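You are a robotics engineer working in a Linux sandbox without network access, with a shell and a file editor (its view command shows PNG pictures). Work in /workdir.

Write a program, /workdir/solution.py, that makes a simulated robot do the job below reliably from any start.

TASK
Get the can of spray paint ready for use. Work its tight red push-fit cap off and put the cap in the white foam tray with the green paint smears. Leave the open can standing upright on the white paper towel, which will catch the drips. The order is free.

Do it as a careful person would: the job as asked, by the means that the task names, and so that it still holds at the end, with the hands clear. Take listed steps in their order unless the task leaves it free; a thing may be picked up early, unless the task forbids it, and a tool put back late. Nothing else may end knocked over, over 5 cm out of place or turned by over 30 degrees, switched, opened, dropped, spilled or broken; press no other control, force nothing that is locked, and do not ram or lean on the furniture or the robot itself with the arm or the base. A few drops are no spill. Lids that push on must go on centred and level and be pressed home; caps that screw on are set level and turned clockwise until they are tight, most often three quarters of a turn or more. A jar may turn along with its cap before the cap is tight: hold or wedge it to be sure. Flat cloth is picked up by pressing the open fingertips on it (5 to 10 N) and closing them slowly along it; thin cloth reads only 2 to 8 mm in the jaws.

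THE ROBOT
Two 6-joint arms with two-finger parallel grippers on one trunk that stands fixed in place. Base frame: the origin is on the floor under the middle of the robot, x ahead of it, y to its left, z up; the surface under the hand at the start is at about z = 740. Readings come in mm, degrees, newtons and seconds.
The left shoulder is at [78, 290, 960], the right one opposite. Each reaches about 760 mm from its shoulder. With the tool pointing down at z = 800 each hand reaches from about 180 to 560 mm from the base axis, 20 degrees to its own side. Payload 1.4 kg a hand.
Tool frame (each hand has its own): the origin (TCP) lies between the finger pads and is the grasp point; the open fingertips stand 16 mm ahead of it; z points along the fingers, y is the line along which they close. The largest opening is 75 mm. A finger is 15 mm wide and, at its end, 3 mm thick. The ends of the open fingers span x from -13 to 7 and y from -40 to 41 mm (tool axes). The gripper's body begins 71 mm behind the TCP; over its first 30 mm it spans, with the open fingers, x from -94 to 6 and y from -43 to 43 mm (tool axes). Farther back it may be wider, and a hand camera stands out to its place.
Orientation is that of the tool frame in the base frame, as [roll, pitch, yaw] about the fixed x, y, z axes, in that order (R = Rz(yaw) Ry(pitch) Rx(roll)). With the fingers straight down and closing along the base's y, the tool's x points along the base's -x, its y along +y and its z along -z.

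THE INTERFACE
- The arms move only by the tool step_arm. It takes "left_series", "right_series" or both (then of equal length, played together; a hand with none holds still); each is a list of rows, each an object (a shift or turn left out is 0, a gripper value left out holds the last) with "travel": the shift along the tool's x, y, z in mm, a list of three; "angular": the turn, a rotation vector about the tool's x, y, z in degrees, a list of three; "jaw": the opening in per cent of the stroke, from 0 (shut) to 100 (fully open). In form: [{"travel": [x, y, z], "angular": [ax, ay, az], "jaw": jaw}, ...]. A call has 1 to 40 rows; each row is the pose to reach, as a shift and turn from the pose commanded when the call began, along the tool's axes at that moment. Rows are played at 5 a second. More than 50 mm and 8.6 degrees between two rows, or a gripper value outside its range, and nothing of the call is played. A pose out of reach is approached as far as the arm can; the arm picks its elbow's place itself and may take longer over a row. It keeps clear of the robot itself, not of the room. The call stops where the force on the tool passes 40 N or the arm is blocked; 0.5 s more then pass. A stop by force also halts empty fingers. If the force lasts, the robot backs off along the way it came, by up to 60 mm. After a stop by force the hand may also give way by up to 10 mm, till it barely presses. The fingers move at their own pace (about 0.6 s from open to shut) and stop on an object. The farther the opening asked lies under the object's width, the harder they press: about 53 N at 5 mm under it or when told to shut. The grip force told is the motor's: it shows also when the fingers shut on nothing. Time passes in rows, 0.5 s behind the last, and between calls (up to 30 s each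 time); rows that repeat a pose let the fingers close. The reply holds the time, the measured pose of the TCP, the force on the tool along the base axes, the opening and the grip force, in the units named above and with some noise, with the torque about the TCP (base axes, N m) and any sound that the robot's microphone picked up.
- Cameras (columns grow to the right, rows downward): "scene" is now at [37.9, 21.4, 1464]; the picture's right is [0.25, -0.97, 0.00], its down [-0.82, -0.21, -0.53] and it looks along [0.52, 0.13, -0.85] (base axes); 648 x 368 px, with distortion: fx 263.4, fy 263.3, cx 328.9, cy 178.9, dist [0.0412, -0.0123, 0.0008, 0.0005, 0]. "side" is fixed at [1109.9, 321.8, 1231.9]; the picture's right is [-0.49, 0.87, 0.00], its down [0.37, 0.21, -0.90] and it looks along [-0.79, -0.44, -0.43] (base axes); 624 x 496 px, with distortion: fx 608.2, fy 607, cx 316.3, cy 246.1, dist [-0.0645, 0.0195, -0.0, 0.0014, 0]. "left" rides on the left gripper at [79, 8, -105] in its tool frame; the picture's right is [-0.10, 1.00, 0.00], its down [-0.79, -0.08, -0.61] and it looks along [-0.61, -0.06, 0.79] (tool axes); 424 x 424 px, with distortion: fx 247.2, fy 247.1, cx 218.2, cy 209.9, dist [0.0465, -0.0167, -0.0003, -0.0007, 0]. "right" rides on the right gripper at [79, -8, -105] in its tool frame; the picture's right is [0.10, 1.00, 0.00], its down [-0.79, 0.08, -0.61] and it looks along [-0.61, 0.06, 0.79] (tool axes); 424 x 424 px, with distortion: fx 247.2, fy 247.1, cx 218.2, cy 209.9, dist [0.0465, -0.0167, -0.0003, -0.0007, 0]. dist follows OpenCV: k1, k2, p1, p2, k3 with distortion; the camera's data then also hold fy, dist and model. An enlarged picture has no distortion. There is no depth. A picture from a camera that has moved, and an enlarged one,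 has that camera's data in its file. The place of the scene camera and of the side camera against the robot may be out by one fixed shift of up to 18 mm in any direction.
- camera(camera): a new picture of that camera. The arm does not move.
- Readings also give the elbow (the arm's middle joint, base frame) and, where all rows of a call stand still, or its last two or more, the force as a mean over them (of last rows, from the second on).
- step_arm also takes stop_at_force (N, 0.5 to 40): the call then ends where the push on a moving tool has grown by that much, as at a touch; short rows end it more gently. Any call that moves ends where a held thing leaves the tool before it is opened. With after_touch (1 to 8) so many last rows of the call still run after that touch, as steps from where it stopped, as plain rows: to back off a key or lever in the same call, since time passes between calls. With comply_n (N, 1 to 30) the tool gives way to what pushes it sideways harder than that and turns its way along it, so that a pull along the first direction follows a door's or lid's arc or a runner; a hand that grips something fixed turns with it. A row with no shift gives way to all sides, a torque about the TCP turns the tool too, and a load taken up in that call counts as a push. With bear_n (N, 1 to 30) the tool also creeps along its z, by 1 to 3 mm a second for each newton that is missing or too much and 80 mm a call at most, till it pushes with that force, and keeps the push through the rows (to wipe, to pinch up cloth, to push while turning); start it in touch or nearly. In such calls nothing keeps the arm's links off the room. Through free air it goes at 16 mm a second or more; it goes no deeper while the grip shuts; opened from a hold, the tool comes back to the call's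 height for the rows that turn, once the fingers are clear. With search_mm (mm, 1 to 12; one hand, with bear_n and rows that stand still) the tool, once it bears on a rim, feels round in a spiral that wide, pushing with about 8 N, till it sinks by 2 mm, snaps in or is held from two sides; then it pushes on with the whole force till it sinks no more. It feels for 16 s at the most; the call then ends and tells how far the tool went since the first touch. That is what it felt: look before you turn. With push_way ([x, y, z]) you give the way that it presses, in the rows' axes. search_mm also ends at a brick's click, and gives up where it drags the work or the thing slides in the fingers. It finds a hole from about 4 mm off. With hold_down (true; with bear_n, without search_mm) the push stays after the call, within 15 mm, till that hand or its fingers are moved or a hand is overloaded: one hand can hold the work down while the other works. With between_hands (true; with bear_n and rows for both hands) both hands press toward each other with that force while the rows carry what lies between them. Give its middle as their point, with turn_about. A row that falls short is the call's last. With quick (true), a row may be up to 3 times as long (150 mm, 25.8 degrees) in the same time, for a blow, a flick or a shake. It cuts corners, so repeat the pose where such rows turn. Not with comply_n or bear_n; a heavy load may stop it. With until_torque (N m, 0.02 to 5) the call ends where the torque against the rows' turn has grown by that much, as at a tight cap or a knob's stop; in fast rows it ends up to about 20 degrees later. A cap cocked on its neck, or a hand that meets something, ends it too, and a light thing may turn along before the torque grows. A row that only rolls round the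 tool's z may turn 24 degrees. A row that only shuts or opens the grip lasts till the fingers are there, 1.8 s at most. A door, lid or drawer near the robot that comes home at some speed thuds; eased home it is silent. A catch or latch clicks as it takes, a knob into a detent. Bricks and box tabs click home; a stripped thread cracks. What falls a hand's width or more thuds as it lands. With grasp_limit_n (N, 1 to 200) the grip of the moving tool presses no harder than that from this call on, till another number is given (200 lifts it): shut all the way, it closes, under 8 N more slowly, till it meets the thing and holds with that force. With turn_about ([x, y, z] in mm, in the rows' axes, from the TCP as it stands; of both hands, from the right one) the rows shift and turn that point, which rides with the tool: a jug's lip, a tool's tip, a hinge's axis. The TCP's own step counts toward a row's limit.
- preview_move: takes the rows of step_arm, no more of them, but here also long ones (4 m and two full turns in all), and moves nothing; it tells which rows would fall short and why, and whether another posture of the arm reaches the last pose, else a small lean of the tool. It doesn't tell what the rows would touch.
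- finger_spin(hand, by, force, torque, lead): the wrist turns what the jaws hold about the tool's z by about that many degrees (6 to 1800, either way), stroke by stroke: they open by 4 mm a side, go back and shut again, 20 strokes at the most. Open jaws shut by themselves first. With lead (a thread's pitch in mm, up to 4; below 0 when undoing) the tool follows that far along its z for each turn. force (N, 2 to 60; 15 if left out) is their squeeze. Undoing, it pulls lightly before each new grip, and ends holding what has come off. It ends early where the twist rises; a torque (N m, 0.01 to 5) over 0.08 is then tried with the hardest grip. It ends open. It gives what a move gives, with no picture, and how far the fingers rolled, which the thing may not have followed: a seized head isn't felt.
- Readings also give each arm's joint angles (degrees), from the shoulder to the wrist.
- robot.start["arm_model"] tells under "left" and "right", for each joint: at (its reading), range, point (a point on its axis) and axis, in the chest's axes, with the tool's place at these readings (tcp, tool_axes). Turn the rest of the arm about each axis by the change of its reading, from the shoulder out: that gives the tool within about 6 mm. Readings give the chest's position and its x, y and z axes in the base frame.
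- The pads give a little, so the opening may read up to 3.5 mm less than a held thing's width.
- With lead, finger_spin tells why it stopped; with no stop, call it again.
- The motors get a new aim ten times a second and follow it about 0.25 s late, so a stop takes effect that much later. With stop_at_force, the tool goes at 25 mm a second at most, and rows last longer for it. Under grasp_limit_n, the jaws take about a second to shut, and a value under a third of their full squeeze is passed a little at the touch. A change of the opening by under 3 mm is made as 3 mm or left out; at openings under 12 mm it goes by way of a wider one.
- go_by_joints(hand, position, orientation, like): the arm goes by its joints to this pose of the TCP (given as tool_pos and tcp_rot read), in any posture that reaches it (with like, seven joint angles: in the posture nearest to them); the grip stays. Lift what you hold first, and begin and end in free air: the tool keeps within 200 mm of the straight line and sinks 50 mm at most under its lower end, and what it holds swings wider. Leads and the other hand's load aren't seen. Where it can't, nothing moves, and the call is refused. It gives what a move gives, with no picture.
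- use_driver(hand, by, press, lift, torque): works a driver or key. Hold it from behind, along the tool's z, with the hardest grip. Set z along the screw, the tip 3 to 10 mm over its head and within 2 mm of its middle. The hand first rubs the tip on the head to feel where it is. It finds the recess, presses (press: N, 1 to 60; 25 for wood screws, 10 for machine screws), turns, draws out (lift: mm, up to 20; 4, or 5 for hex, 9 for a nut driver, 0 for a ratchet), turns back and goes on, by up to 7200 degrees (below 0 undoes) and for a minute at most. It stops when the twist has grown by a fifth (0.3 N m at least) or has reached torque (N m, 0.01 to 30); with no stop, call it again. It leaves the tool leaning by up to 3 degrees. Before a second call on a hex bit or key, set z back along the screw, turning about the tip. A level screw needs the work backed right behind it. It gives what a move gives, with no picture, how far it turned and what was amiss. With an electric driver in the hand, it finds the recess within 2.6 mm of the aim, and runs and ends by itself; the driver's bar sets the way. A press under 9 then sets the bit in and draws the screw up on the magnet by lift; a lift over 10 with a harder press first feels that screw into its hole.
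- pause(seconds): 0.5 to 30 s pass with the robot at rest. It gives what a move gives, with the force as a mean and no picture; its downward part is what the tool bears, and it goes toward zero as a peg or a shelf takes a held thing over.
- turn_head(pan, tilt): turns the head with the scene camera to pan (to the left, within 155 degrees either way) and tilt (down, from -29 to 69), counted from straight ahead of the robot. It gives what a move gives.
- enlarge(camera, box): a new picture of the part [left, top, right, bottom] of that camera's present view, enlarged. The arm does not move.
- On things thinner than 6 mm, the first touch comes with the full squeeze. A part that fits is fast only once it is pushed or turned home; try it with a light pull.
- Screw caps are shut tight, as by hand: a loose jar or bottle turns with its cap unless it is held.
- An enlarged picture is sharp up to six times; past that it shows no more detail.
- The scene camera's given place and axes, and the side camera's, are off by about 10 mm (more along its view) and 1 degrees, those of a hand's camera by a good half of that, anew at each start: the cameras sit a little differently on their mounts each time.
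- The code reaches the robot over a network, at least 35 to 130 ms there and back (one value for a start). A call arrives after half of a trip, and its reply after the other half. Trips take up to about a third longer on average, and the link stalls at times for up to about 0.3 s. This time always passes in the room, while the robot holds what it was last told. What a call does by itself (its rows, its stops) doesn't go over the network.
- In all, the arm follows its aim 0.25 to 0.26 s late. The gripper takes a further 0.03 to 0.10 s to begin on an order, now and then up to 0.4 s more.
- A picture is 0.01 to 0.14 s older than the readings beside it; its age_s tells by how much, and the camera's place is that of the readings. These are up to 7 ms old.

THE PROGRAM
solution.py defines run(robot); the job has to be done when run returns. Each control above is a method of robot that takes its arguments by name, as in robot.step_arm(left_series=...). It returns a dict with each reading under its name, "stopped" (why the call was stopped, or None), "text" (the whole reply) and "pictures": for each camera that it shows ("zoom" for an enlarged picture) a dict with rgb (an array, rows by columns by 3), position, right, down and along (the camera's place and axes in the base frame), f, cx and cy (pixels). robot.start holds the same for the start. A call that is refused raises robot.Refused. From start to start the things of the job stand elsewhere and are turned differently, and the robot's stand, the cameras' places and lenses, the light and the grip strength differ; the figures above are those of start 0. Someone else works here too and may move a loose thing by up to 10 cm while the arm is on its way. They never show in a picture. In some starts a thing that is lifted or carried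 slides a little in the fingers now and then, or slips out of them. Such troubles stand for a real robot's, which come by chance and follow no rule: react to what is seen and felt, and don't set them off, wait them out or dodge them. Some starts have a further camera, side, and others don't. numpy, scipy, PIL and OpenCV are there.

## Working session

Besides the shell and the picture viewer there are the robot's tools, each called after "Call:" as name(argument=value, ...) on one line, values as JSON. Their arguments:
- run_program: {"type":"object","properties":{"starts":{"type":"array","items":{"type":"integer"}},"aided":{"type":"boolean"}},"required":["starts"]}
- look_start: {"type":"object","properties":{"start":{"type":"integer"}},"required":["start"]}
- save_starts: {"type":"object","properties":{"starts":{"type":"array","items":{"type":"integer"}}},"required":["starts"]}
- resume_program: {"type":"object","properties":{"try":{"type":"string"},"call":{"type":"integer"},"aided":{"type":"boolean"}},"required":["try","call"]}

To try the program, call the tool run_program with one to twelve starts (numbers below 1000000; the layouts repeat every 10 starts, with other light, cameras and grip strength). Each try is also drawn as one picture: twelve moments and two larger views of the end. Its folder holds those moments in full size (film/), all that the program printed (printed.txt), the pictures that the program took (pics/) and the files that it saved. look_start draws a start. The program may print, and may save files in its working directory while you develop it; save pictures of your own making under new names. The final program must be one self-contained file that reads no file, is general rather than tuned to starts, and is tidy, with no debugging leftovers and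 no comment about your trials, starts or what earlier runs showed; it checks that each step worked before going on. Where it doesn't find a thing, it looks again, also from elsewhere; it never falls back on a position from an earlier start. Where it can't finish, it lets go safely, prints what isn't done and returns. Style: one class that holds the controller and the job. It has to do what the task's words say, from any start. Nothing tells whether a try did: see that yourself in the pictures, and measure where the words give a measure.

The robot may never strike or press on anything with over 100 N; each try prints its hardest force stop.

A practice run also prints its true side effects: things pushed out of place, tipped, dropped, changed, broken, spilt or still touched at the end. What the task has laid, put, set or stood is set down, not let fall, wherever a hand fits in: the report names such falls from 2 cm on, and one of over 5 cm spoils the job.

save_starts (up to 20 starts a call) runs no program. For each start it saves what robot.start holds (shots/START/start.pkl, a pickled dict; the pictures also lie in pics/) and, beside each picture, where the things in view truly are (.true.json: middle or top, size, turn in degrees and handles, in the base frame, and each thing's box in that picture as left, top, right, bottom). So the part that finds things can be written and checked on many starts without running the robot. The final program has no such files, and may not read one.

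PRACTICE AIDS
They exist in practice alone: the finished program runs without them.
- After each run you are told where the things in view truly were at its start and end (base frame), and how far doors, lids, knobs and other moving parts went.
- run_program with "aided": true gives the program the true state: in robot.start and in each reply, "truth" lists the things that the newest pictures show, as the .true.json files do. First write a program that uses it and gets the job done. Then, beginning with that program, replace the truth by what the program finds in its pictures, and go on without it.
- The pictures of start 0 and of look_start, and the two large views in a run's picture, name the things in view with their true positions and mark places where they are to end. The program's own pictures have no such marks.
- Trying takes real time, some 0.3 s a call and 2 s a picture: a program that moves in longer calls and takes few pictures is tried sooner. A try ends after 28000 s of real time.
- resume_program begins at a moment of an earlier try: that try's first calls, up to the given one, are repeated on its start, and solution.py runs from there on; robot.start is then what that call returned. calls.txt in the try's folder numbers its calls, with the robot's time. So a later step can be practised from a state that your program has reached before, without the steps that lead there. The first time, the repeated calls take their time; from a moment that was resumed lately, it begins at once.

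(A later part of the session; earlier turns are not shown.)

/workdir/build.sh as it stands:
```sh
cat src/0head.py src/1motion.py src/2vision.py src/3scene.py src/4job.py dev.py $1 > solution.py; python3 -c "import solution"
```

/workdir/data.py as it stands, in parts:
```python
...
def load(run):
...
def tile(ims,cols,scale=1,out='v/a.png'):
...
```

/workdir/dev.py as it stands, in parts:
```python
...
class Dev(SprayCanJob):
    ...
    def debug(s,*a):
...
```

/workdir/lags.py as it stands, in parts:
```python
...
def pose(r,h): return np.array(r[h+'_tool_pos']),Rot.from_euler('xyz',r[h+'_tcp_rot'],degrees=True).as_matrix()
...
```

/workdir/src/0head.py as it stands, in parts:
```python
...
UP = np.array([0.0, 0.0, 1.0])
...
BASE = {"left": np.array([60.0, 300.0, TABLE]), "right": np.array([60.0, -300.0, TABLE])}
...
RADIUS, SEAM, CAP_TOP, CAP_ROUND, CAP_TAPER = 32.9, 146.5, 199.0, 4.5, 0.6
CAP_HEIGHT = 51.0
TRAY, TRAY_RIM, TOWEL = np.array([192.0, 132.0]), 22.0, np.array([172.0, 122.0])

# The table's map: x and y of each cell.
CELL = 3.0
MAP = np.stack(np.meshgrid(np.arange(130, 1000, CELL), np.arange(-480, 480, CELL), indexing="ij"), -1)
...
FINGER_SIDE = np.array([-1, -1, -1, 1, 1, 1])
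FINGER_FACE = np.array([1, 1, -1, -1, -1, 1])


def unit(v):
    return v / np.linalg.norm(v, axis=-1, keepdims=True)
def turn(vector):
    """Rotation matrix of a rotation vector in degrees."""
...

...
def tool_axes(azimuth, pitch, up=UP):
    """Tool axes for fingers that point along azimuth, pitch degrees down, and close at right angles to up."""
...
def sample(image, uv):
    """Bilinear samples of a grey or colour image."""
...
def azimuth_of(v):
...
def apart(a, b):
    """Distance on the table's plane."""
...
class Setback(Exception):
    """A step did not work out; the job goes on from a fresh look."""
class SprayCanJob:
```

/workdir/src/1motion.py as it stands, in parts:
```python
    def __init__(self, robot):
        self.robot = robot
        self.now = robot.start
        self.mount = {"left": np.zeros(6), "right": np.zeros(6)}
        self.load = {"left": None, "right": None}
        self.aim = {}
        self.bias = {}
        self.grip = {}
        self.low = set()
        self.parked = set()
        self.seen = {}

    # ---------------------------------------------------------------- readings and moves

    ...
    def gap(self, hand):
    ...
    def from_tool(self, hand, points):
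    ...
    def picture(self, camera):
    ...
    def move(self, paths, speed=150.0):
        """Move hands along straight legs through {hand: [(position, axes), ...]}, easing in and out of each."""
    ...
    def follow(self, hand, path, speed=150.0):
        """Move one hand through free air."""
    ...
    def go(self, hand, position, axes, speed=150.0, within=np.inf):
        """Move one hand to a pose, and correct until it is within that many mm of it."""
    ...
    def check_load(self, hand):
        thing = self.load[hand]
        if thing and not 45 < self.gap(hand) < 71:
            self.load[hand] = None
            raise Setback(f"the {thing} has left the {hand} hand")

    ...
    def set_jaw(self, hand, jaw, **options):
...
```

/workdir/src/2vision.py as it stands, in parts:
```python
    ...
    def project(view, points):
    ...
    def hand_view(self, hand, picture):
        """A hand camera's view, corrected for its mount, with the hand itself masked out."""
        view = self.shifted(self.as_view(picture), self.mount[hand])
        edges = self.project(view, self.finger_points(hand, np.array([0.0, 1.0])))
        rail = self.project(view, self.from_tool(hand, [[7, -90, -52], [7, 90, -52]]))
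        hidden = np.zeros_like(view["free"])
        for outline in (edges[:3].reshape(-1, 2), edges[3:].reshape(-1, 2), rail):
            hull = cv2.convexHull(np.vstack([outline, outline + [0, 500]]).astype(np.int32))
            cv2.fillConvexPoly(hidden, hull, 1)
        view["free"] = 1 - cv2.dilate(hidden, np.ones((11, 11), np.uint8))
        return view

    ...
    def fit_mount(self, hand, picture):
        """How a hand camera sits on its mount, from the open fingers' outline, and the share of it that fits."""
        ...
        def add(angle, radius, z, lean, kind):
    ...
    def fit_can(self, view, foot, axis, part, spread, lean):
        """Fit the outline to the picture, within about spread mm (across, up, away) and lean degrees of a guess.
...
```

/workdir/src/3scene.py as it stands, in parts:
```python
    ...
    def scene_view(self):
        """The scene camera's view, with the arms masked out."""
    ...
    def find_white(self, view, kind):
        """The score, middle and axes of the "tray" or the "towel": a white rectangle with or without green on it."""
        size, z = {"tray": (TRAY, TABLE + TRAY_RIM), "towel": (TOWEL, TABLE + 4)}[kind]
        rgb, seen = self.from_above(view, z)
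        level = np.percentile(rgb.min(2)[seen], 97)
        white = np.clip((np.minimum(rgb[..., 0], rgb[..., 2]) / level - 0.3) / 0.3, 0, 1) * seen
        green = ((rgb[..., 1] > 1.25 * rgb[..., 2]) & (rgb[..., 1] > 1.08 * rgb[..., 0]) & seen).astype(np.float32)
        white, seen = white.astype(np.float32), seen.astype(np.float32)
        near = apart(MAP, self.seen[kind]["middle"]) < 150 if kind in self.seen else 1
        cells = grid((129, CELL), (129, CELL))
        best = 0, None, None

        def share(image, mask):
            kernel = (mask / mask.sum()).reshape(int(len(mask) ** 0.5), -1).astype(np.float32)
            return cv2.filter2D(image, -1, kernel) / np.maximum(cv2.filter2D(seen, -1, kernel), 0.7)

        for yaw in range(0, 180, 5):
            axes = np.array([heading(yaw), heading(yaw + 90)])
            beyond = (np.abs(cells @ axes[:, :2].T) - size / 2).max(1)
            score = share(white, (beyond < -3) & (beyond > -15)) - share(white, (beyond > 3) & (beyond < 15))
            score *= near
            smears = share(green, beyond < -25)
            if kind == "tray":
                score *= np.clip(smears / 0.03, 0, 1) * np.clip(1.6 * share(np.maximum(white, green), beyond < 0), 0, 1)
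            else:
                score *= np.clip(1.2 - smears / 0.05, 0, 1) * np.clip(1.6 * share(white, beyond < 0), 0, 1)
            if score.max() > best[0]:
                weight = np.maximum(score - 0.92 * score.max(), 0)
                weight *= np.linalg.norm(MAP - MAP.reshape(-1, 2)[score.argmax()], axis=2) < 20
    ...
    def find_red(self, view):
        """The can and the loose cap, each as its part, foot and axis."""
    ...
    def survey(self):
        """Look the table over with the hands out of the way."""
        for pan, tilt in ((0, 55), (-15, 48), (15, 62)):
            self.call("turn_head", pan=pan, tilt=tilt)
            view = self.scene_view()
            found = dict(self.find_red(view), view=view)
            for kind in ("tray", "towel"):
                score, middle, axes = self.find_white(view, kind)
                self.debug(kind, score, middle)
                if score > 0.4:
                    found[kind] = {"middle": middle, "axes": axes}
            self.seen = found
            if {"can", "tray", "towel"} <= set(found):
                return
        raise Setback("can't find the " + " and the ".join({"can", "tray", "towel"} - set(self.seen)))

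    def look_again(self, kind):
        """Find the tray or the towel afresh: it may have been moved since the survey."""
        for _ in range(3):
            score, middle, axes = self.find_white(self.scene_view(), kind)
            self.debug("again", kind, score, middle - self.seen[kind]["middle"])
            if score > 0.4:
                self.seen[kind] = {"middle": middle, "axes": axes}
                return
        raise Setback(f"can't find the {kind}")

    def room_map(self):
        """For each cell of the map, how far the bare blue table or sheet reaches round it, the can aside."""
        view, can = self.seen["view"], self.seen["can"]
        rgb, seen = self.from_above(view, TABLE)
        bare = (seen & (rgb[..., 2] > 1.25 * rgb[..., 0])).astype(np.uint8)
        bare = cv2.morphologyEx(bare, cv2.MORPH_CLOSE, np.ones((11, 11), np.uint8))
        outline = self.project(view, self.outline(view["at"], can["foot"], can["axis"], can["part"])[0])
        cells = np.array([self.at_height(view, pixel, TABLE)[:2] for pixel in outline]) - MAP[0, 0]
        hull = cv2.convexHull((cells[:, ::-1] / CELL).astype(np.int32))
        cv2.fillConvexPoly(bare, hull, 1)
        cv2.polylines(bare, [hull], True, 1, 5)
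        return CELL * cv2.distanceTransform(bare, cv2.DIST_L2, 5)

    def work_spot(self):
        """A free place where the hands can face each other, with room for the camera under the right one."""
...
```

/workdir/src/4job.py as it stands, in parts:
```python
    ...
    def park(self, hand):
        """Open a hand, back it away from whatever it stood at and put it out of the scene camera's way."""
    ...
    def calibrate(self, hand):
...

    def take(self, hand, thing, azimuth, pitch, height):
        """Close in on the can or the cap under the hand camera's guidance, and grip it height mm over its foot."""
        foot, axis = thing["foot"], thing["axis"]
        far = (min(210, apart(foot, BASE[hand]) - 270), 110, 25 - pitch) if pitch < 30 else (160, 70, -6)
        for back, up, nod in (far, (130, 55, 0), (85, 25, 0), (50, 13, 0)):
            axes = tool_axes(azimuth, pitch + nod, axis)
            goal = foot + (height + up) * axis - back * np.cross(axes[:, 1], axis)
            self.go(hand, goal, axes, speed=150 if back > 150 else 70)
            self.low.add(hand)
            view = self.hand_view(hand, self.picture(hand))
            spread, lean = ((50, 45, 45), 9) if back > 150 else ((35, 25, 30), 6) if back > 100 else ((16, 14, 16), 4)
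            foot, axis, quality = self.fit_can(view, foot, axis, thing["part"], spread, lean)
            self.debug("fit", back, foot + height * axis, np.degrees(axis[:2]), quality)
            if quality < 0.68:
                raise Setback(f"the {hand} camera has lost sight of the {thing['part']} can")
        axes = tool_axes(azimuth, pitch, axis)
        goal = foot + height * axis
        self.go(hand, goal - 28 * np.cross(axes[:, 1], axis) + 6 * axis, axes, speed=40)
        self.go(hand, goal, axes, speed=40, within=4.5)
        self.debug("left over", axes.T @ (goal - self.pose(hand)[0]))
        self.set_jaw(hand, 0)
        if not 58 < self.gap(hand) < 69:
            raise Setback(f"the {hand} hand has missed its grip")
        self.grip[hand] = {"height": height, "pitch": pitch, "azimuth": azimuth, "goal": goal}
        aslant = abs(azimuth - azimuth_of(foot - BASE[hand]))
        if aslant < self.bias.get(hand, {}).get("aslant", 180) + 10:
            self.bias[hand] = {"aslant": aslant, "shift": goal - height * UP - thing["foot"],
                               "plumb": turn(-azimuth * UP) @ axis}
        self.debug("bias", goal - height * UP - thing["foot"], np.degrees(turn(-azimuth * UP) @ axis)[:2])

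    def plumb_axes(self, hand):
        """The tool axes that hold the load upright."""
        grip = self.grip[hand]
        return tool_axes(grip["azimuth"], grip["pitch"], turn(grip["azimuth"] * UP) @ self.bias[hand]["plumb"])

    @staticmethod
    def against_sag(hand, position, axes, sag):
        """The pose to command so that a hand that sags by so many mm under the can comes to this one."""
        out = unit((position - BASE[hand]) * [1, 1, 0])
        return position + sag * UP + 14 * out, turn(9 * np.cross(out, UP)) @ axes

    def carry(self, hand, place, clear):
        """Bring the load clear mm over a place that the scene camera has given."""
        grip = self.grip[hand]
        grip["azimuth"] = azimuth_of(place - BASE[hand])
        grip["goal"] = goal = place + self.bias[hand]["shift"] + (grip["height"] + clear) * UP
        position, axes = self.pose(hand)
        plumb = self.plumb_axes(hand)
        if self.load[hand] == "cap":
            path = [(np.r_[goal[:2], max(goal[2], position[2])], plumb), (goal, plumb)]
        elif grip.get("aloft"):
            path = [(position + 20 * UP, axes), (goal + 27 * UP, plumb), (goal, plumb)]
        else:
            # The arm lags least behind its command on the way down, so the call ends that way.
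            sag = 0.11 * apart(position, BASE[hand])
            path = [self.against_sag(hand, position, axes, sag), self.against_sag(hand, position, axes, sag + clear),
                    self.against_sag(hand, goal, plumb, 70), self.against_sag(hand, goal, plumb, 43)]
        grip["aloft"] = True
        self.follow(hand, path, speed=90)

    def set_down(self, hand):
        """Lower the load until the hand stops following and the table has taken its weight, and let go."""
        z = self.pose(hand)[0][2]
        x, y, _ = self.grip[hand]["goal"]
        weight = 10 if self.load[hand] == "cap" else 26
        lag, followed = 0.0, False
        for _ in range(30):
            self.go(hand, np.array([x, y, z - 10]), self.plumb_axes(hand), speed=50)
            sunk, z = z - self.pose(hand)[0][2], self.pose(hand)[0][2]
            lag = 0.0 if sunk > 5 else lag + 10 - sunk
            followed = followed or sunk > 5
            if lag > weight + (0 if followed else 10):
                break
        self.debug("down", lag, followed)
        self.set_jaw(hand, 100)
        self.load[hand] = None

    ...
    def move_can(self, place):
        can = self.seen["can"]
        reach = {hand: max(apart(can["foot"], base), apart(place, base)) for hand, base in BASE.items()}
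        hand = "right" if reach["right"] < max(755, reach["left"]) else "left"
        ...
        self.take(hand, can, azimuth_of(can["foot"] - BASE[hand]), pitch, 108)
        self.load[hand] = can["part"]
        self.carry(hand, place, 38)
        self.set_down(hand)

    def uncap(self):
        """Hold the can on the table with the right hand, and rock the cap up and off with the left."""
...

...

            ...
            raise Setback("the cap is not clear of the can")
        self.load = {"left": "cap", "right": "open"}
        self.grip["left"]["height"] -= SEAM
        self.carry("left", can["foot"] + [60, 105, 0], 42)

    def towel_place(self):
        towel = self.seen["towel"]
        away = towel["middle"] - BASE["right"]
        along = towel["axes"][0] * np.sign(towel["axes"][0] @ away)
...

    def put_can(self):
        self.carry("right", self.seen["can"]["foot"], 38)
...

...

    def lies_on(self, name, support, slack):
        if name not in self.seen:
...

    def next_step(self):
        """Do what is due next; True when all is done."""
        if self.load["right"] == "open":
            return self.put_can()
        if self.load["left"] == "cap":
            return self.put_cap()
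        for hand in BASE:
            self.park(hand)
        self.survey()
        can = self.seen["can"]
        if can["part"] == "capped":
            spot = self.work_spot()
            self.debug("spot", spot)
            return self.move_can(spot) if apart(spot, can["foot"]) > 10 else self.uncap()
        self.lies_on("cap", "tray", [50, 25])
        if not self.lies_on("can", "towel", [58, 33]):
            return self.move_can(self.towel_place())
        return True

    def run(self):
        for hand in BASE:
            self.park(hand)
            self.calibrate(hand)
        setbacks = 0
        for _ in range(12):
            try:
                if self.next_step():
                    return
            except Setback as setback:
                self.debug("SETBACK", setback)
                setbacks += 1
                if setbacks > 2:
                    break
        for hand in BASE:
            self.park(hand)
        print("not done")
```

View /workdir/v/a.png

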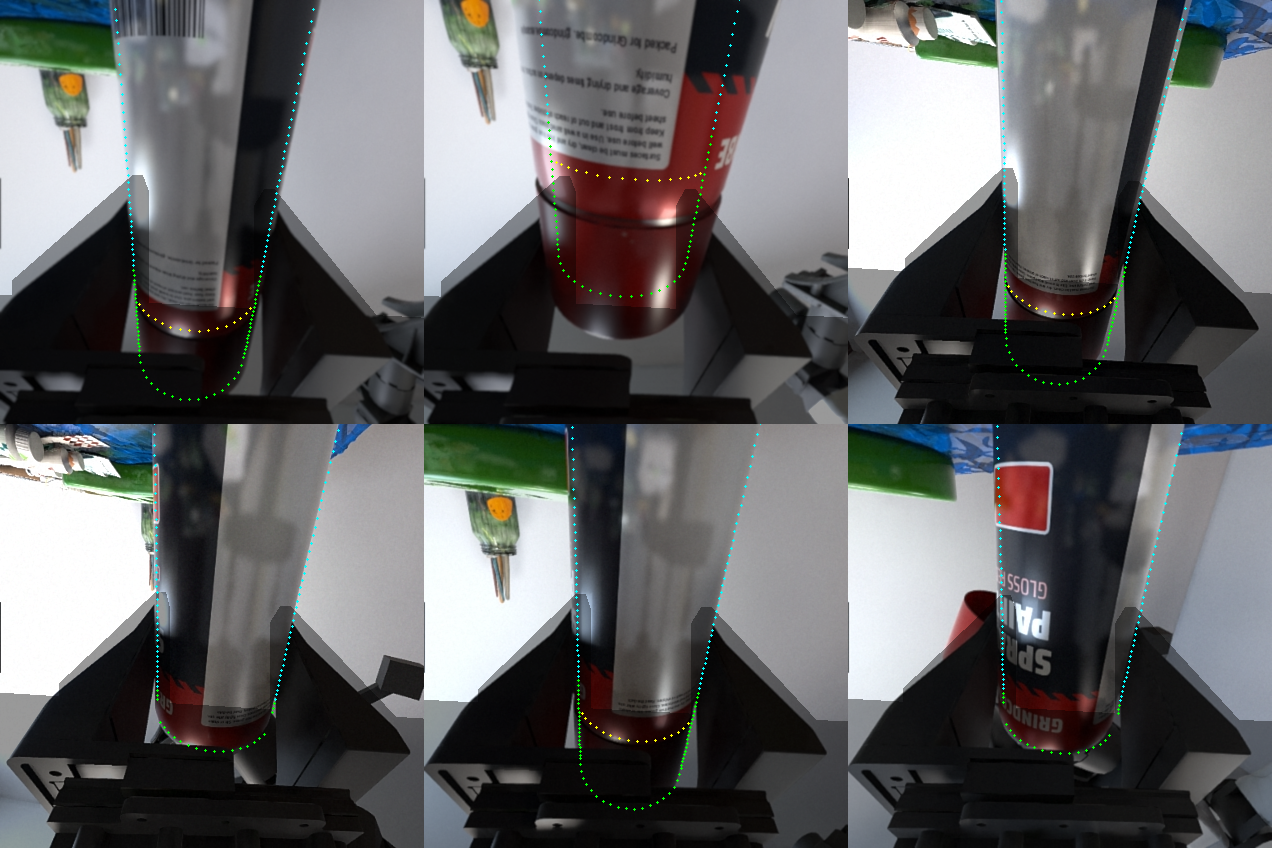

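```bash
cd /workdir && python3 - <<'E'
p='src/2vision.py'; s=open(p).read()
old=s[s.index("        rail = self.project(view, self.from_tool(hand, [[7, -90, -52]"):s.index("            hull = cv2.convexHull(np.vstack([outline, outline")]
new='''        rails = self.project(view, self.from_tool(hand, HAND_RAILS))
        hidden = np.zeros_like(view["free"])
        for outline in (*edges.reshape(2, -1, 2), *rails):
'''
s=s.replace(old,new); open(p,'w').write(s)
p='src/0head.py'; s=open(p).read()
s=s.replace('''FINGER_FACE = np.array([1, 1, -1, -1, -1, 1])
''','''FINGER_FACE = np.array([1, 1, -1, -1, -1, 1])
# Edges of the gripper's body and finger carriers behind which the camera sees nothing.
HAND_RAILS = np.array([[[7, -90, -52], [7, -40, -52]], [[7, -40, -65], [7, 40, -65]], [[7, 40, -52], [7, 90, -52]]])
''')
open(p,'w').write(s)
E
sh build.sh; sed -i 's/(5,room,12),15 if part==.cap. else 6)/(5,room,20 if part!="cap" else 10),15 if part=="cap" else 6)/' t2.py; python3 t2.py runs/024_start26 runs/024_start29 runs/024_start23 | grep -v " cap q"
```

```text
26 capped q 0.60 height 153.4 true 153.4 pitch 11.4 off [ 0.3  1.3 -1.4] 0.8s
26 capped q 0.58 height 172.8 true 222.1 pitch 11.3 off [  3.1   1.2 -15.6] 0.7s
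26 capped q 0.69 height 175.1 true 219.4 pitch 9.9 off [  3.1   0.2 -17.7] 0.7s
26 capped q 0.55 height 169.9 true 216.6 pitch 12.6 off [  2.9   2.1 -13.5] 0.8s
26 capped q 0.77 height 175.7 true 215.7 pitch 11.6 off [  3.5   0.9 -17.2] 0.7s
26 open q 0.86 height 103.3 true 103.3 pitch 11.0 off [ 0.6  1.3 -3.2] 0.5s
29 capped q 0.55 height 152.9 true 152.9 pitch 10.5 off [-0.5 -1.6  2.5] 0.8s
29 capped q 0.50 height 149.4 true 155.5 pitch 10.9 off [-1.  -0.8  5.1] 0.7s
29 capped q 0.60 height 153.0 true 153.8 pitch 10.1 off [-0.5 -1.4  2.5] 0.7s
29 capped q 0.43 height 136.2 true 157.7 pitch 11.2 off [ 0.9 -0.9 -4.3] 0.7s
29 capped q 0.45 height 130.4 true 156.3 pitch 13.0 off [ 1.1 -1.1 -4.7] 0.7s
29 capped q 0.49 height 135.7 true 158.5 pitch 11.9 off [ 1.6 -1.1 -7.4] 0.7s
29 open q 0.75 height 97.5 true 97.5 pitch 13.1 off [-0.6 -1.2  2.5] 0.6s
29 open q 0.65 height 103.0 true 97.0 pitch 14.5 off [ 0.4 -1.4 -1.4] 0.6s
29 open q 0.61 height 102.9 true 97.0 pitch 14.4 off [ 0.4 -1.3 -1.4] 0.5s
29 capped q 0.59 height 151.1 true 96.5 pitch 14.6 off [ 0.2 -0.7 -0.9] 0.7s
29 open q 0.67 height 102.3 true 96.4 pitch 14.8 off [ 0.2 -0.8 -0.6] 0.5s
29 open q 0.67 height 102.0 true 97.4 pitch 14.2 off [ 0.2 -0.7 -0.7] 0.5s
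29 open q 0.60 height 104.1 true 97.4 pitch 15.2 off [ 0.5 -0.2 -1.7] 0.7s
29 open q 0.61 height 103.0 true 96.2 pitch 14.6 off [ 0.3 -0.6 -1.2] 0.6s
23 capped q 0.54 height 156.2 true 156.2 pitch 12.1 off [ 0.3 -0.9 -1.5] 0.8s
23 capped q 0.52 height 156.4 true 157.1 pitch 11.5 off [ 0.3 -0.6 -1.6] 0.8s
23 capped q 0.52 height 156.3 true 156.3 pitch 11.0 off [ 0.2 -0.6 -1.1] 0.7s
23 capped q 0.56 height 156.0 true 159.3 pitch 11.0 off [ 0.2 -0.4 -1.2] 0.7s
23 capped q 0.47 height 161.1 true 157.6 pitch 13.1 off [ 0.8 -0.9 -3.3] 0.8s
23 capped q 0.55 height 156.2 true 155.7 pitch 11.8 off [ 0.1 -0.4 -0.6] 0.7s
23 capped q 0.53 height 155.8 true 154.9 pitch 11.6 off [ 0.2 -0.1 -0.7] 0.7s
23 capped q 0.60 height 150.3 true 150.3 pitch 12.1 off [ 0.1 -1.1 -0.5] 0.7s
23 capped q 0.63 height 151.2 true 151.8 pitch 11.6 off [ 0.3 -1.3 -1.4] 0.7s
```

```bash
cd /workdir && cat > t2.py <<'E'
import sys,time; from data import *; import solution as S; from solution import *
np.set_printoptions(precision=1,suppress=True)
class R: pass
ims=[]
def face(J,h,k,pitch):
    v=J.hand_view(h,k); z,a=np.meshgrid(np.arange(-80,39.0),np.radians(np.arange(-40,41,2)),indexing='ij')
    pts=np.dstack([-RADIUS*np.cos(a),RADIUS*np.sin(a),z])@tool_axes(0,pitch)
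    rgb=sample(v['rgb'],J.project(v,J.from_tool(h,pts)))
    return rgb[...,0]/(rgb.sum(2)+15),rgb
for run in sys.argv[1:]:
    D=load(run); r=R(); r.start=D[0]['last']; J=S.SprayCanJob(r); first={}; row=[]
    for d in D:
        h=d['cam']; J.now=d['last']
        if d['tag']=='calibrate': J.mount[h]=J.fit_mount(h,d['k'])[0]
        if h not in('left','right'): continue
        if 'take' in d['tag']: first.pop(h,None); continue
        if not 45<J.gap(h)<70: continue
        T=d['truth']; p,A=J.pose(h); pitch,H=(48,31) if h=='left' else (14,104)
        f,rgb=face(J,h,d['k'],pitch); ims.append(rgb[::-1].clip(0,255).astype(np.uint8))
        dz=p[2]-T['lid' if h=='left' else 'spray can']['centre'][2]
        first.setdefault(h,(f,dz)); lo=70 if h=='right' else 35
        m=cv2.matchTemplate(f,first[h][0][lo:-4],cv2.TM_CCOEFF_NORMED)[:,0]
        row.append('%s %d(%.2f/%.2f)~%.0f g%.1f'%(h[0],lo-m.argmax(),m.max(),m[lo],dz-first[h][1],J.gap(h)))
    print(run[5:],' | '.join(row))
tile(ims[:64],16,2)
E
python3 t2.py runs/024_start26 runs/024_start29 runs/024_start23; python3 t2.py runs/025_start26 runs/025_start29 | cut -c1-330;python3 t2.py runs/024_start26 runs/024_start29 runs/024_start23 >/dev/null
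```

```text
024_start26 r 0(1.00/1.00)~0 g64.6 | r 62(0.75/-0.38)~69 g62.3 | r 62(0.75/-0.36)~66 g62.3 | r 61(0.76/-0.33)~63 g62.3 | r 65(0.77/-0.38)~62 g62.3 | l 0(1.00/1.00)~0 g55.6 | r 0(1.00/1.00)~0 g64.3 | l -2(0.83/0.81)~-2 g55.4
024_start29 r 0(1.00/1.00)~0 g65.0 | r 0(1.00/1.00)~3 g65.0 | r 0(0.99/0.99)~1 g65.0 | r -2(0.82/0.74)~5 g64.4 | r -2(0.84/0.76)~3 g64.4 | r -2(0.74/0.67)~6 g64.1 | l 0(1.00/1.00)~0 g64.7 | r 0(1.00/1.00)~0 g65.0 | r 0(0.96/0.96)~-0 g65.0 | r 0(0.95/0.95)~-0 g65.0 | r 0(0.95/0.95)~-1 g65.0 | r 1(0.94/0.94)~-1 g65.0 | r 0(0.95/0.95)~-0 g65.0 | r 1(0.93/0.92)~-0 g65.0 | r 0(0.94/0.94)~-1 g65.0 | l -1(0.87/0.87)~6 g64.4 | l 0(0.86/0.86)~4 g64.4 | l -1(0.86/0.83)~5 g64.1 | l -2(0.81/0.78)~6 g64.1 | l -2(0.80/0.75)~9 g64.1 | l -1(0.79/0.76)~10 g64.1 | l -1(0.70/0.68)~9 g64.1
024_start23 r 0(1.00/1.00)~0 g64.8 | r 0(0.99/0.99)~1 g64.8 | r 0(1.00/1.00)~0 g64.8 | r 0(0.99/0.99)~3 g64.8 | r 0(0.99/0.99)~1 g64.8 | r 0(0.99/0.99)~-1 g64.8 | r 0(0.99/0.99)~-1 g64.8 | l 0(1.00/1.00)~0 g64.8 | r 0(1.00/1.00)~0 g64.9 | l -4(0.55/0.36)~2 g64.3 | r 0(0.94/0.94)~2 g64.9
025_start26 r 0(1.00/1.00)~0 g64.6 | r 0(1.00/1.00)~1 g64.6 | r 0(0.98/0.98)~1 g64.6 | r 12(0.80/0.25)~17 g63.5 | r 12(0.81/0.26)~18 g63.5 | r 12(0.81/0.28)~18 g63.5 | r 13(0.82/0.26)~18 g63.5 | r 12(0.81/0.27)~17 g63.5 | r 12(0.79/0.29)~17 g63.5 | r 12(0.81/0.27)~18 g63.5 | r 12(0.81/0.27)~18 g63.5 | r 12(0.82/0.28)~18 g63.5 | 
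025_start29 r 0(1.00/1.00)~0 g65.0 | r 0(0.99/0.99)~0 g65.0 | r 1(0.99/0.98)~2 g65.0 | r 0(0.99/0.99)~1 g65.0 | r 0(0.98/0.98)~2 g65.0 | r 0(0.98/0.98)~3 g65.0 | r 1(0.98/0.97)~3 g65.0 | r 1(0.97/0.97)~3 g65.0 | r 30(0.66/0.11)~43 g62.7 | r 30(0.66/0.12)~43 g62.4 | r 30(0.66/0.11)~43 g62.4 | r 30(0.66/0.09)~43 g62.4 | r 30(0.66/
```

View /workdir/v/a.png

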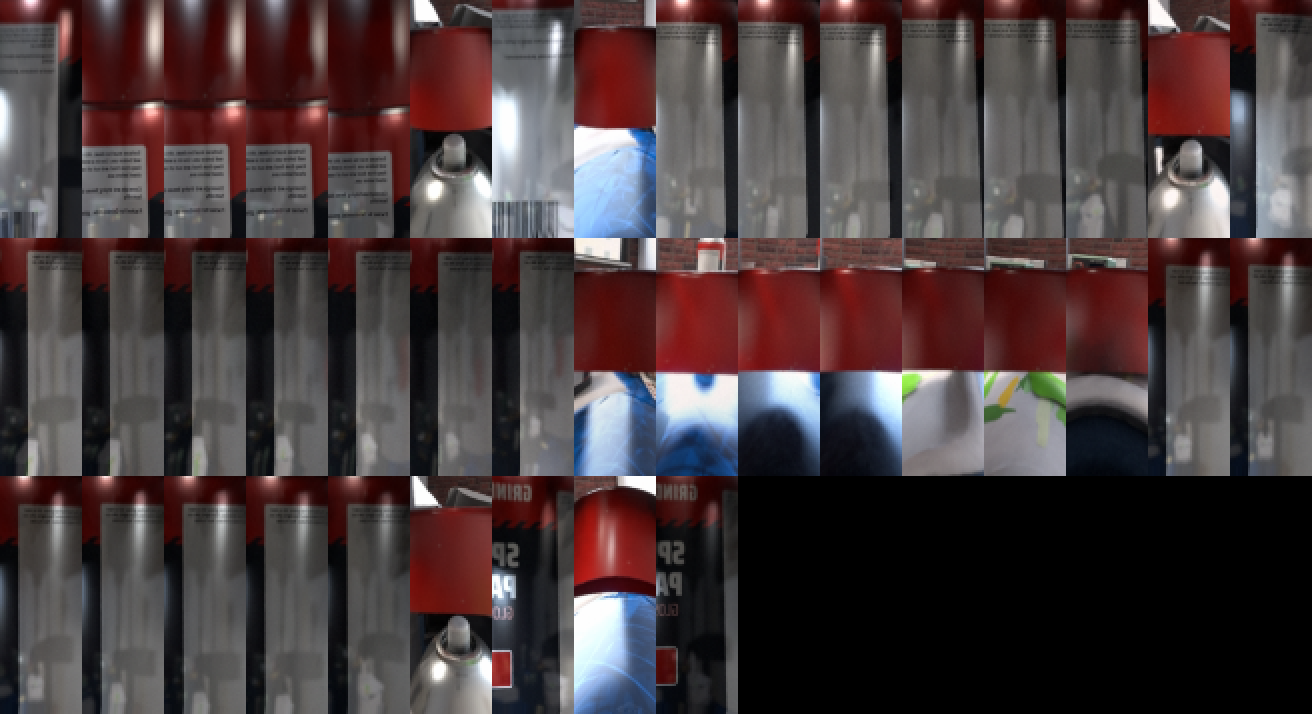

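```bash
cd /workdir && python3 - <<'E'
p='src/4job.py'; s=open(p).read()
a=s.index("    def take(self"); b=s.index("    def plumb_axes")
s=s[:a]+'''    def take(self, hand, thing, azimuth, pitch, height):
        """Close in on the can or the cap under the hand camera's guidance, and grip it height mm over its foot."""
        foot, axis = thing["foot"], thing["axis"]
        far = (min(210, apart(foot, BASE[hand]) - 270), 110, 25 - pitch) if pitch < 30 else (160, 70, -6)
        for back, up, nod in (far, (130, 55, 0), (85, 25, 0), (50, 13, 0)):
            axes = tool_axes(azimuth, pitch + nod, axis)
            look = foot + (height + up) * axis - back * np.cross(axes[:, 1], axis)
            self.follow(hand, [(look, axes)], speed=150 if back > 150 else 70)
            self.low.add(hand)
            view = self.hand_view(hand, self.picture(hand))
            spread, lean = ((50, 45, 45), 9) if back > 150 else ((35, 25, 30), 6) if back > 100 else ((16, 14, 16), 4)
            foot, axis, quality = self.fit_can(view, foot, axis, thing["part"], spread, lean)
            self.debug("fit", back, foot + height * axis, np.degrees(axis[:2]), quality)
            if quality < 0.68:
                raise Setback(f"the {hand} camera has lost sight of the {NAMES[thing['part']]}")
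        axes = tool_axes(azimuth, pitch, axis)
        goal = foot + height * axis
        self.go(hand, goal - 28 * np.cross(axes[:, 1], axis) + 6 * axis, axes, speed=40)
        self.go(hand, goal, axes, speed=40, within=4.5)
        self.debug("left over", axes.T @ (goal - self.pose(hand)[0]))
        self.set_jaw(hand, 0)
        if not 58 < self.gap(hand) < 69:
            raise Setback(f"the {hand} hand has missed its grip")
        self.grip[hand] = {"height": height, "pitch": pitch, "azimuth": azimuth, "goal": goal, "place": thing["foot"]}
        aslant = abs(azimuth - azimuth_of(foot - BASE[hand]))
        if aslant < self.bias.get(hand, {}).get("aslant", 180) + 10:
            self.bias[hand] = {"aslant": aslant, "shift": goal - height * UP - thing["foot"],
                               "plumb": turn(-azimuth * UP) @ axis}
        self.debug("bias", goal - height * UP - thing["foot"], np.degrees(turn(-azimuth * UP) @ axis)[:2])

    def hold(self, hand, part):
        """Note what a hand is about to carry, and how a can's label sits between the fingers."""
        self.load[hand] = part
        if part != "cap":
            self.grip[hand].update(label=self.label(hand)[70:-4], slid=0, aloft=False)

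    def label(self, hand):
        """How red the held can's near side is, by mm of height (rows) and by angle."""
        z, angle = np.meshgrid(np.arange(-80.0, 39), np.radians(np.arange(-40, 41, 2)), indexing="ij")
        points = np.dstack([-RADIUS * np.cos(angle), RADIUS * np.sin(angle), z]) @ tool_axes(0, self.grip[hand]["pitch"])
        view = self.hand_view(hand, self.picture(hand))
        rgb = sample(view["rgb"], self.project(view, self.from_tool(hand, points)))
        return rgb[..., 0] / (rgb.sum(2) + 15)

    def check_slide(self, hand):
        grip = self.grip[hand]
        match = cv2.matchTemplate(self.label(hand), grip["label"], cv2.TM_CCOEFF_NORMED)[:, 0]
        grip["slid"] = max(70 - match.argmax(), 0)
        self.debug("slid", 70 - match.argmax(), match.max())
        if grip["slid"] > 9 or match.max() < 0.45:
            raise Setback(f"the can has slid in the {hand} hand")

'''+s[b:]
a=s.index("    def carry(self"); b=s.index("    def set_down")
s=s[:a]+'''    def over(self, hand, place, clear):
        """The pose that holds the load upright, clear mm over a place that the scene camera has given."""
        grip = self.grip[hand]
        grip.update(place=place, azimuth=azimuth_of(place - BASE[hand]),
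                    goal=place + self.bias[hand]["shift"] + (grip["height"] + clear) * UP)
        return grip["goal"], self.plumb_axes(hand)

    def carry_cap(self, hand, place):
        goal, plumb = self.over(hand, place, 45)
        self.follow(hand, [(np.r_[goal[:2], max(goal[2], self.pose(hand)[0][2])], plumb), (goal, plumb)], speed=90)

    def hop(self, hand, place):
        """Bring the can just over a place close by. The move ends downward, where the arm lags least."""
        grip = self.grip[hand]
        position, axes = self.pose(hand)
        goal, plumb = self.over(hand, place, HOVER + 1.4 * grip["slid"])
        if grip["aloft"]:
            path = [(np.r_[position[:2], goal[2] + 20], axes), (goal + 25 * UP, plumb), (goal, plumb)]
        else:
            sag = 0.11 * apart(position, BASE[hand])
            path = [self.against_sag(hand, position, axes, sag), self.against_sag(hand, position, axes, sag + HOVER),
                    self.against_sag(hand, goal, plumb, 70), self.against_sag(hand, goal, plumb, 43)]
        stopped = self.move({hand: path}, speed=70)
        self.check_load(hand)
        self.check_slide(hand)
        # An arm that counts as blocked under its load lets the can sink to the table, and has to lift it again.
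        grip["aloft"] = not stopped
        if stopped and "blocked" not in stopped:
            raise Setback(f"the {hand} hand was stopped: {stopped}")

    def carry_can(self, hand, place):
        """Carry the can low and in short legs, so that a slip is noticed at once and the can doesn't fall far."""
        start = self.grip[hand]["place"]
        for station in np.linspace(start, place, int(apart(start, place) / 50) + 2)[1:]:
            self.hop(hand, station)

    def lift_can(self, hand):
        self.hop(hand, self.grip[hand]["place"])

'''+s[b:]
s=s.replace('''            self.go(hand, np.array([x, y, z - 10]), self.plumb_axes(hand), speed=50)
            sunk,''','''            stopped = self.move({hand: [(np.array([x, y, z - 10]), self.plumb_axes(hand))]}, speed=50)
            sunk,''').replace("            if lag > weight + (0 if followed else 10):","            if stopped or lag > weight + (0 if followed else 10):")
s=s.replace('''        self.load[hand] = can["part"]
        self.carry(hand, place, 38)
''','''        self.hold(hand, can["part"])
        self.lift_can(hand)
        self.carry_can(hand, place)
''')
s=s.replace('''        self.load = {"left": "cap", "right": "open"}
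        self.grip["left"]["height"] -= SEAM
        self.carry("left", can["foot"] + [60, 105, 0], 42)
''','''        self.grip["left"]["height"] -= SEAM
        self.hold("left", "cap")
        self.carry_cap("left", can["foot"] + [60, 105, 0])
        self.hold("right", "open")
        self.put_can("right")
''')
a=s.index("    def put_can"); b=s.index("    def lies_on")
s=s[:a]+'''    def put_can(self, hand):
        self.lift_can(hand)
        self.look_again("towel")
        self.carry_can(hand, self.towel_place())
        self.set_down(hand)

    def put_cap(self, hand):
        self.look_again("tray")
        self.carry_cap(hand, self.seen["tray"]["middle"])
        self.set_down(hand)

'''+s[b:]
a=s.index("    def next_step")
s=s[:a]+'''    def next_step(self):
        """Look, and do what is due next; True when all is done."""
        for hand in BASE:
            if self.load[hand] != "cap":
                self.park(hand)
        self.survey()
        can = self.seen["can"]
        if can["part"] == "capped":
            spot = self.work_spot()
            self.debug("spot", spot)
            return self.move_can(spot) if apart(spot, can["foot"]) > 10 else self.uncap()
        if not self.lies_on("can", "towel", [58, 33]):
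            return self.move_can(self.towel_place())
        if self.load["left"] == "cap":
            return self.put_cap("left")
        self.lies_on("cap", "tray", [50, 25])
        return True

    def run(self):
        for hand in BASE:
            self.park(hand)
            self.calibrate(hand)
        setbacks = 0
        for _ in range(20):
            try:
                if self.next_step():
                    return
            except Setback as setback:
                self.debug("SETBACK", setback)
                setbacks += 1
                if setbacks > 7:
                    break
        for hand in BASE:
            self.park(hand)
        print("not done")
'''
open(p,'w').write(s)

p='src/0head.py'; s=open(p).read()
s=s.replace('''CAP_HEIGHT = 51.0
''','''CAP_HEIGHT = 51.0
NAMES = {"capped": "can", "open": "can", "cap": "cap"}
HOVER = 30.0
''')
s=s.replace('''        self.seen = {}
''','''        self.seen = {}
        self.last_place = {}
''')
open(p,'w').write(s)

p='src/1motion.py'; s=open(p).read()
s=s.replace('f"the {thing} has left','f"the {NAMES[thing]} has left')
open(p,'w').write(s)

p='src/3scene.py'; s=open(p).read()
s=s.replace('''        near = apart(MAP, self.seen[kind]["middle"]) < 150 if kind in self.seen else 1
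''','''        likely = np.ones(MAP.shape[:2])
        for name, place in self.last_place.items():
            likely *= np.where(apart(MAP, place) < 140, *((1, 0.7) if name == kind else (0, 1)))
''').replace("score *= near","score *= likely")
s=s.replace('''                score, middle, axes = self.find_white(view, kind)
                self.debug(kind, score, middle)
                if score > 0.4:
                    found[kind] = {"middle": middle, "axes": axes}
            self.seen = found
            if {"can", "tray", "towel"} <= set(found):
''','''                self.note_white(view, kind)
            if {"can", "tray", "towel"} <= set(self.seen):
''').replace("            found = dict(self.find_red(view), view=view)\n","            self.seen = dict(self.find_red(view), view=view)\n")
a=s.index("    def look_again"); b=s.index("    def room_map")
s=s[:a]+'''    def look_again(self, kind):
        """Find the tray or the towel afresh: it may have been moved since the survey."""
        if not any(self.note_white(self.scene_view(), kind) for _ in range(3)):
            raise Setback(f"can't find the {kind}")

'''+s[b:]
s=s.replace('''    @staticmethod
    def red_patches''','''    def note_white(self, view, kind):
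        score, middle, axes = self.find_white(view, kind)
        self.debug(kind, score, middle)
        if score > 0.4:
            self.seen[kind] = {"middle": middle, "axes": axes}
            self.last_place[kind] = middle
        return score > 0.4

    @staticmethod
    def red_patches''')
open(p,'w').write(s)
E
cat > summ.py <<'E'
import re,sys,glob,os,numpy as np
for run in sys.argv[1:]:
    print('==',run); prev={}; last=None; slid=[]; W=[]
    for l in open(run+'/dev.txt'):
        l=l.rstrip()
        if 'SETBACK' in l or 'Error' in l: print('  ',last.split()[0],l.strip()[:150])
        m=re.search(r'# fit (\d+) .* ([\d.]+)$',l)
        if m and float(m[2])<0.78: print('   low',last[:30],m[1],m[2])
        m=re.search(r'# slid (\S+) (\S+)',l)
        if m and (m[1] not in('0','1','-1') or float(m[2])<0.85): slid.append(last.split()[0]+':'+m[1]+'/'+m[2])
        m=re.search(r'# (tray|towel) (\S+)',l)
        if m and float(m[2])<0.5: W.append(last.split()[0]+':'+m[1]+m[2])
        if ('heard' in l and not ('heard:pop' in l and 'uncap t' in l)) or 'stopped' in l and l[0]!=' ': print('  ',l.split('|')[0],re.sub(r'.*g[\d.]+/\d+','',l)[:100])
        m=re.search(r'^(\d+) (\S*) (?:camera|enlarge|turn_head) \S+ (\[.*\])',l)
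        if m:
            T={n:(np.array(c),t) for n,c,t in eval(m[3])}
            for n in(' tray','towel'):
                if n in T and n in prev and np.linalg.norm(T[n][0]-prev[n][0])>10: print('  ',m[1],m[2],n,'moved',T[n][0]-prev[n][0])
            if 'y can' in T and 'y can' in prev and ('take' in m[2] or 'survey' in m[2]) and np.linalg.norm(T['y can'][0]-prev['y can'][0])>8: print('  ',m[1],m[2],'can moved',T['y can'][0]-prev['y can'][0],T['y can'][1])
            if 'hop' in m[2] and 'y can' in T and not 845<T['y can'][0][2]<878: print('  ',m[1],'hover',T['y can'][0][2]-830,T['y can'][1])
            if 'set_down' in m[2]:
                n='lid' if 'put_cap' in m[2] else 'y can'
                if n in T and T[n][1]>4: print('  ',m[1],m[2].split('/')[0],'tilt',T[n][1])
            prev.update(T)
        if l[0]!=' ': last=l
    c,l,t,w=[prev[k][0] for k in('y can','lid',' tray','towel')]
    print('   end',last.split()[0],'can-towel',c-w,prev['y can'][1],'cap-tray',l-t,prev['lid'][1],'slid',*slid,'white',*W,open(run+'/printed.txt').read().strip()[:200])
E
sh build.sh && python3 -c "import solution"
```

```text
(no output)
```

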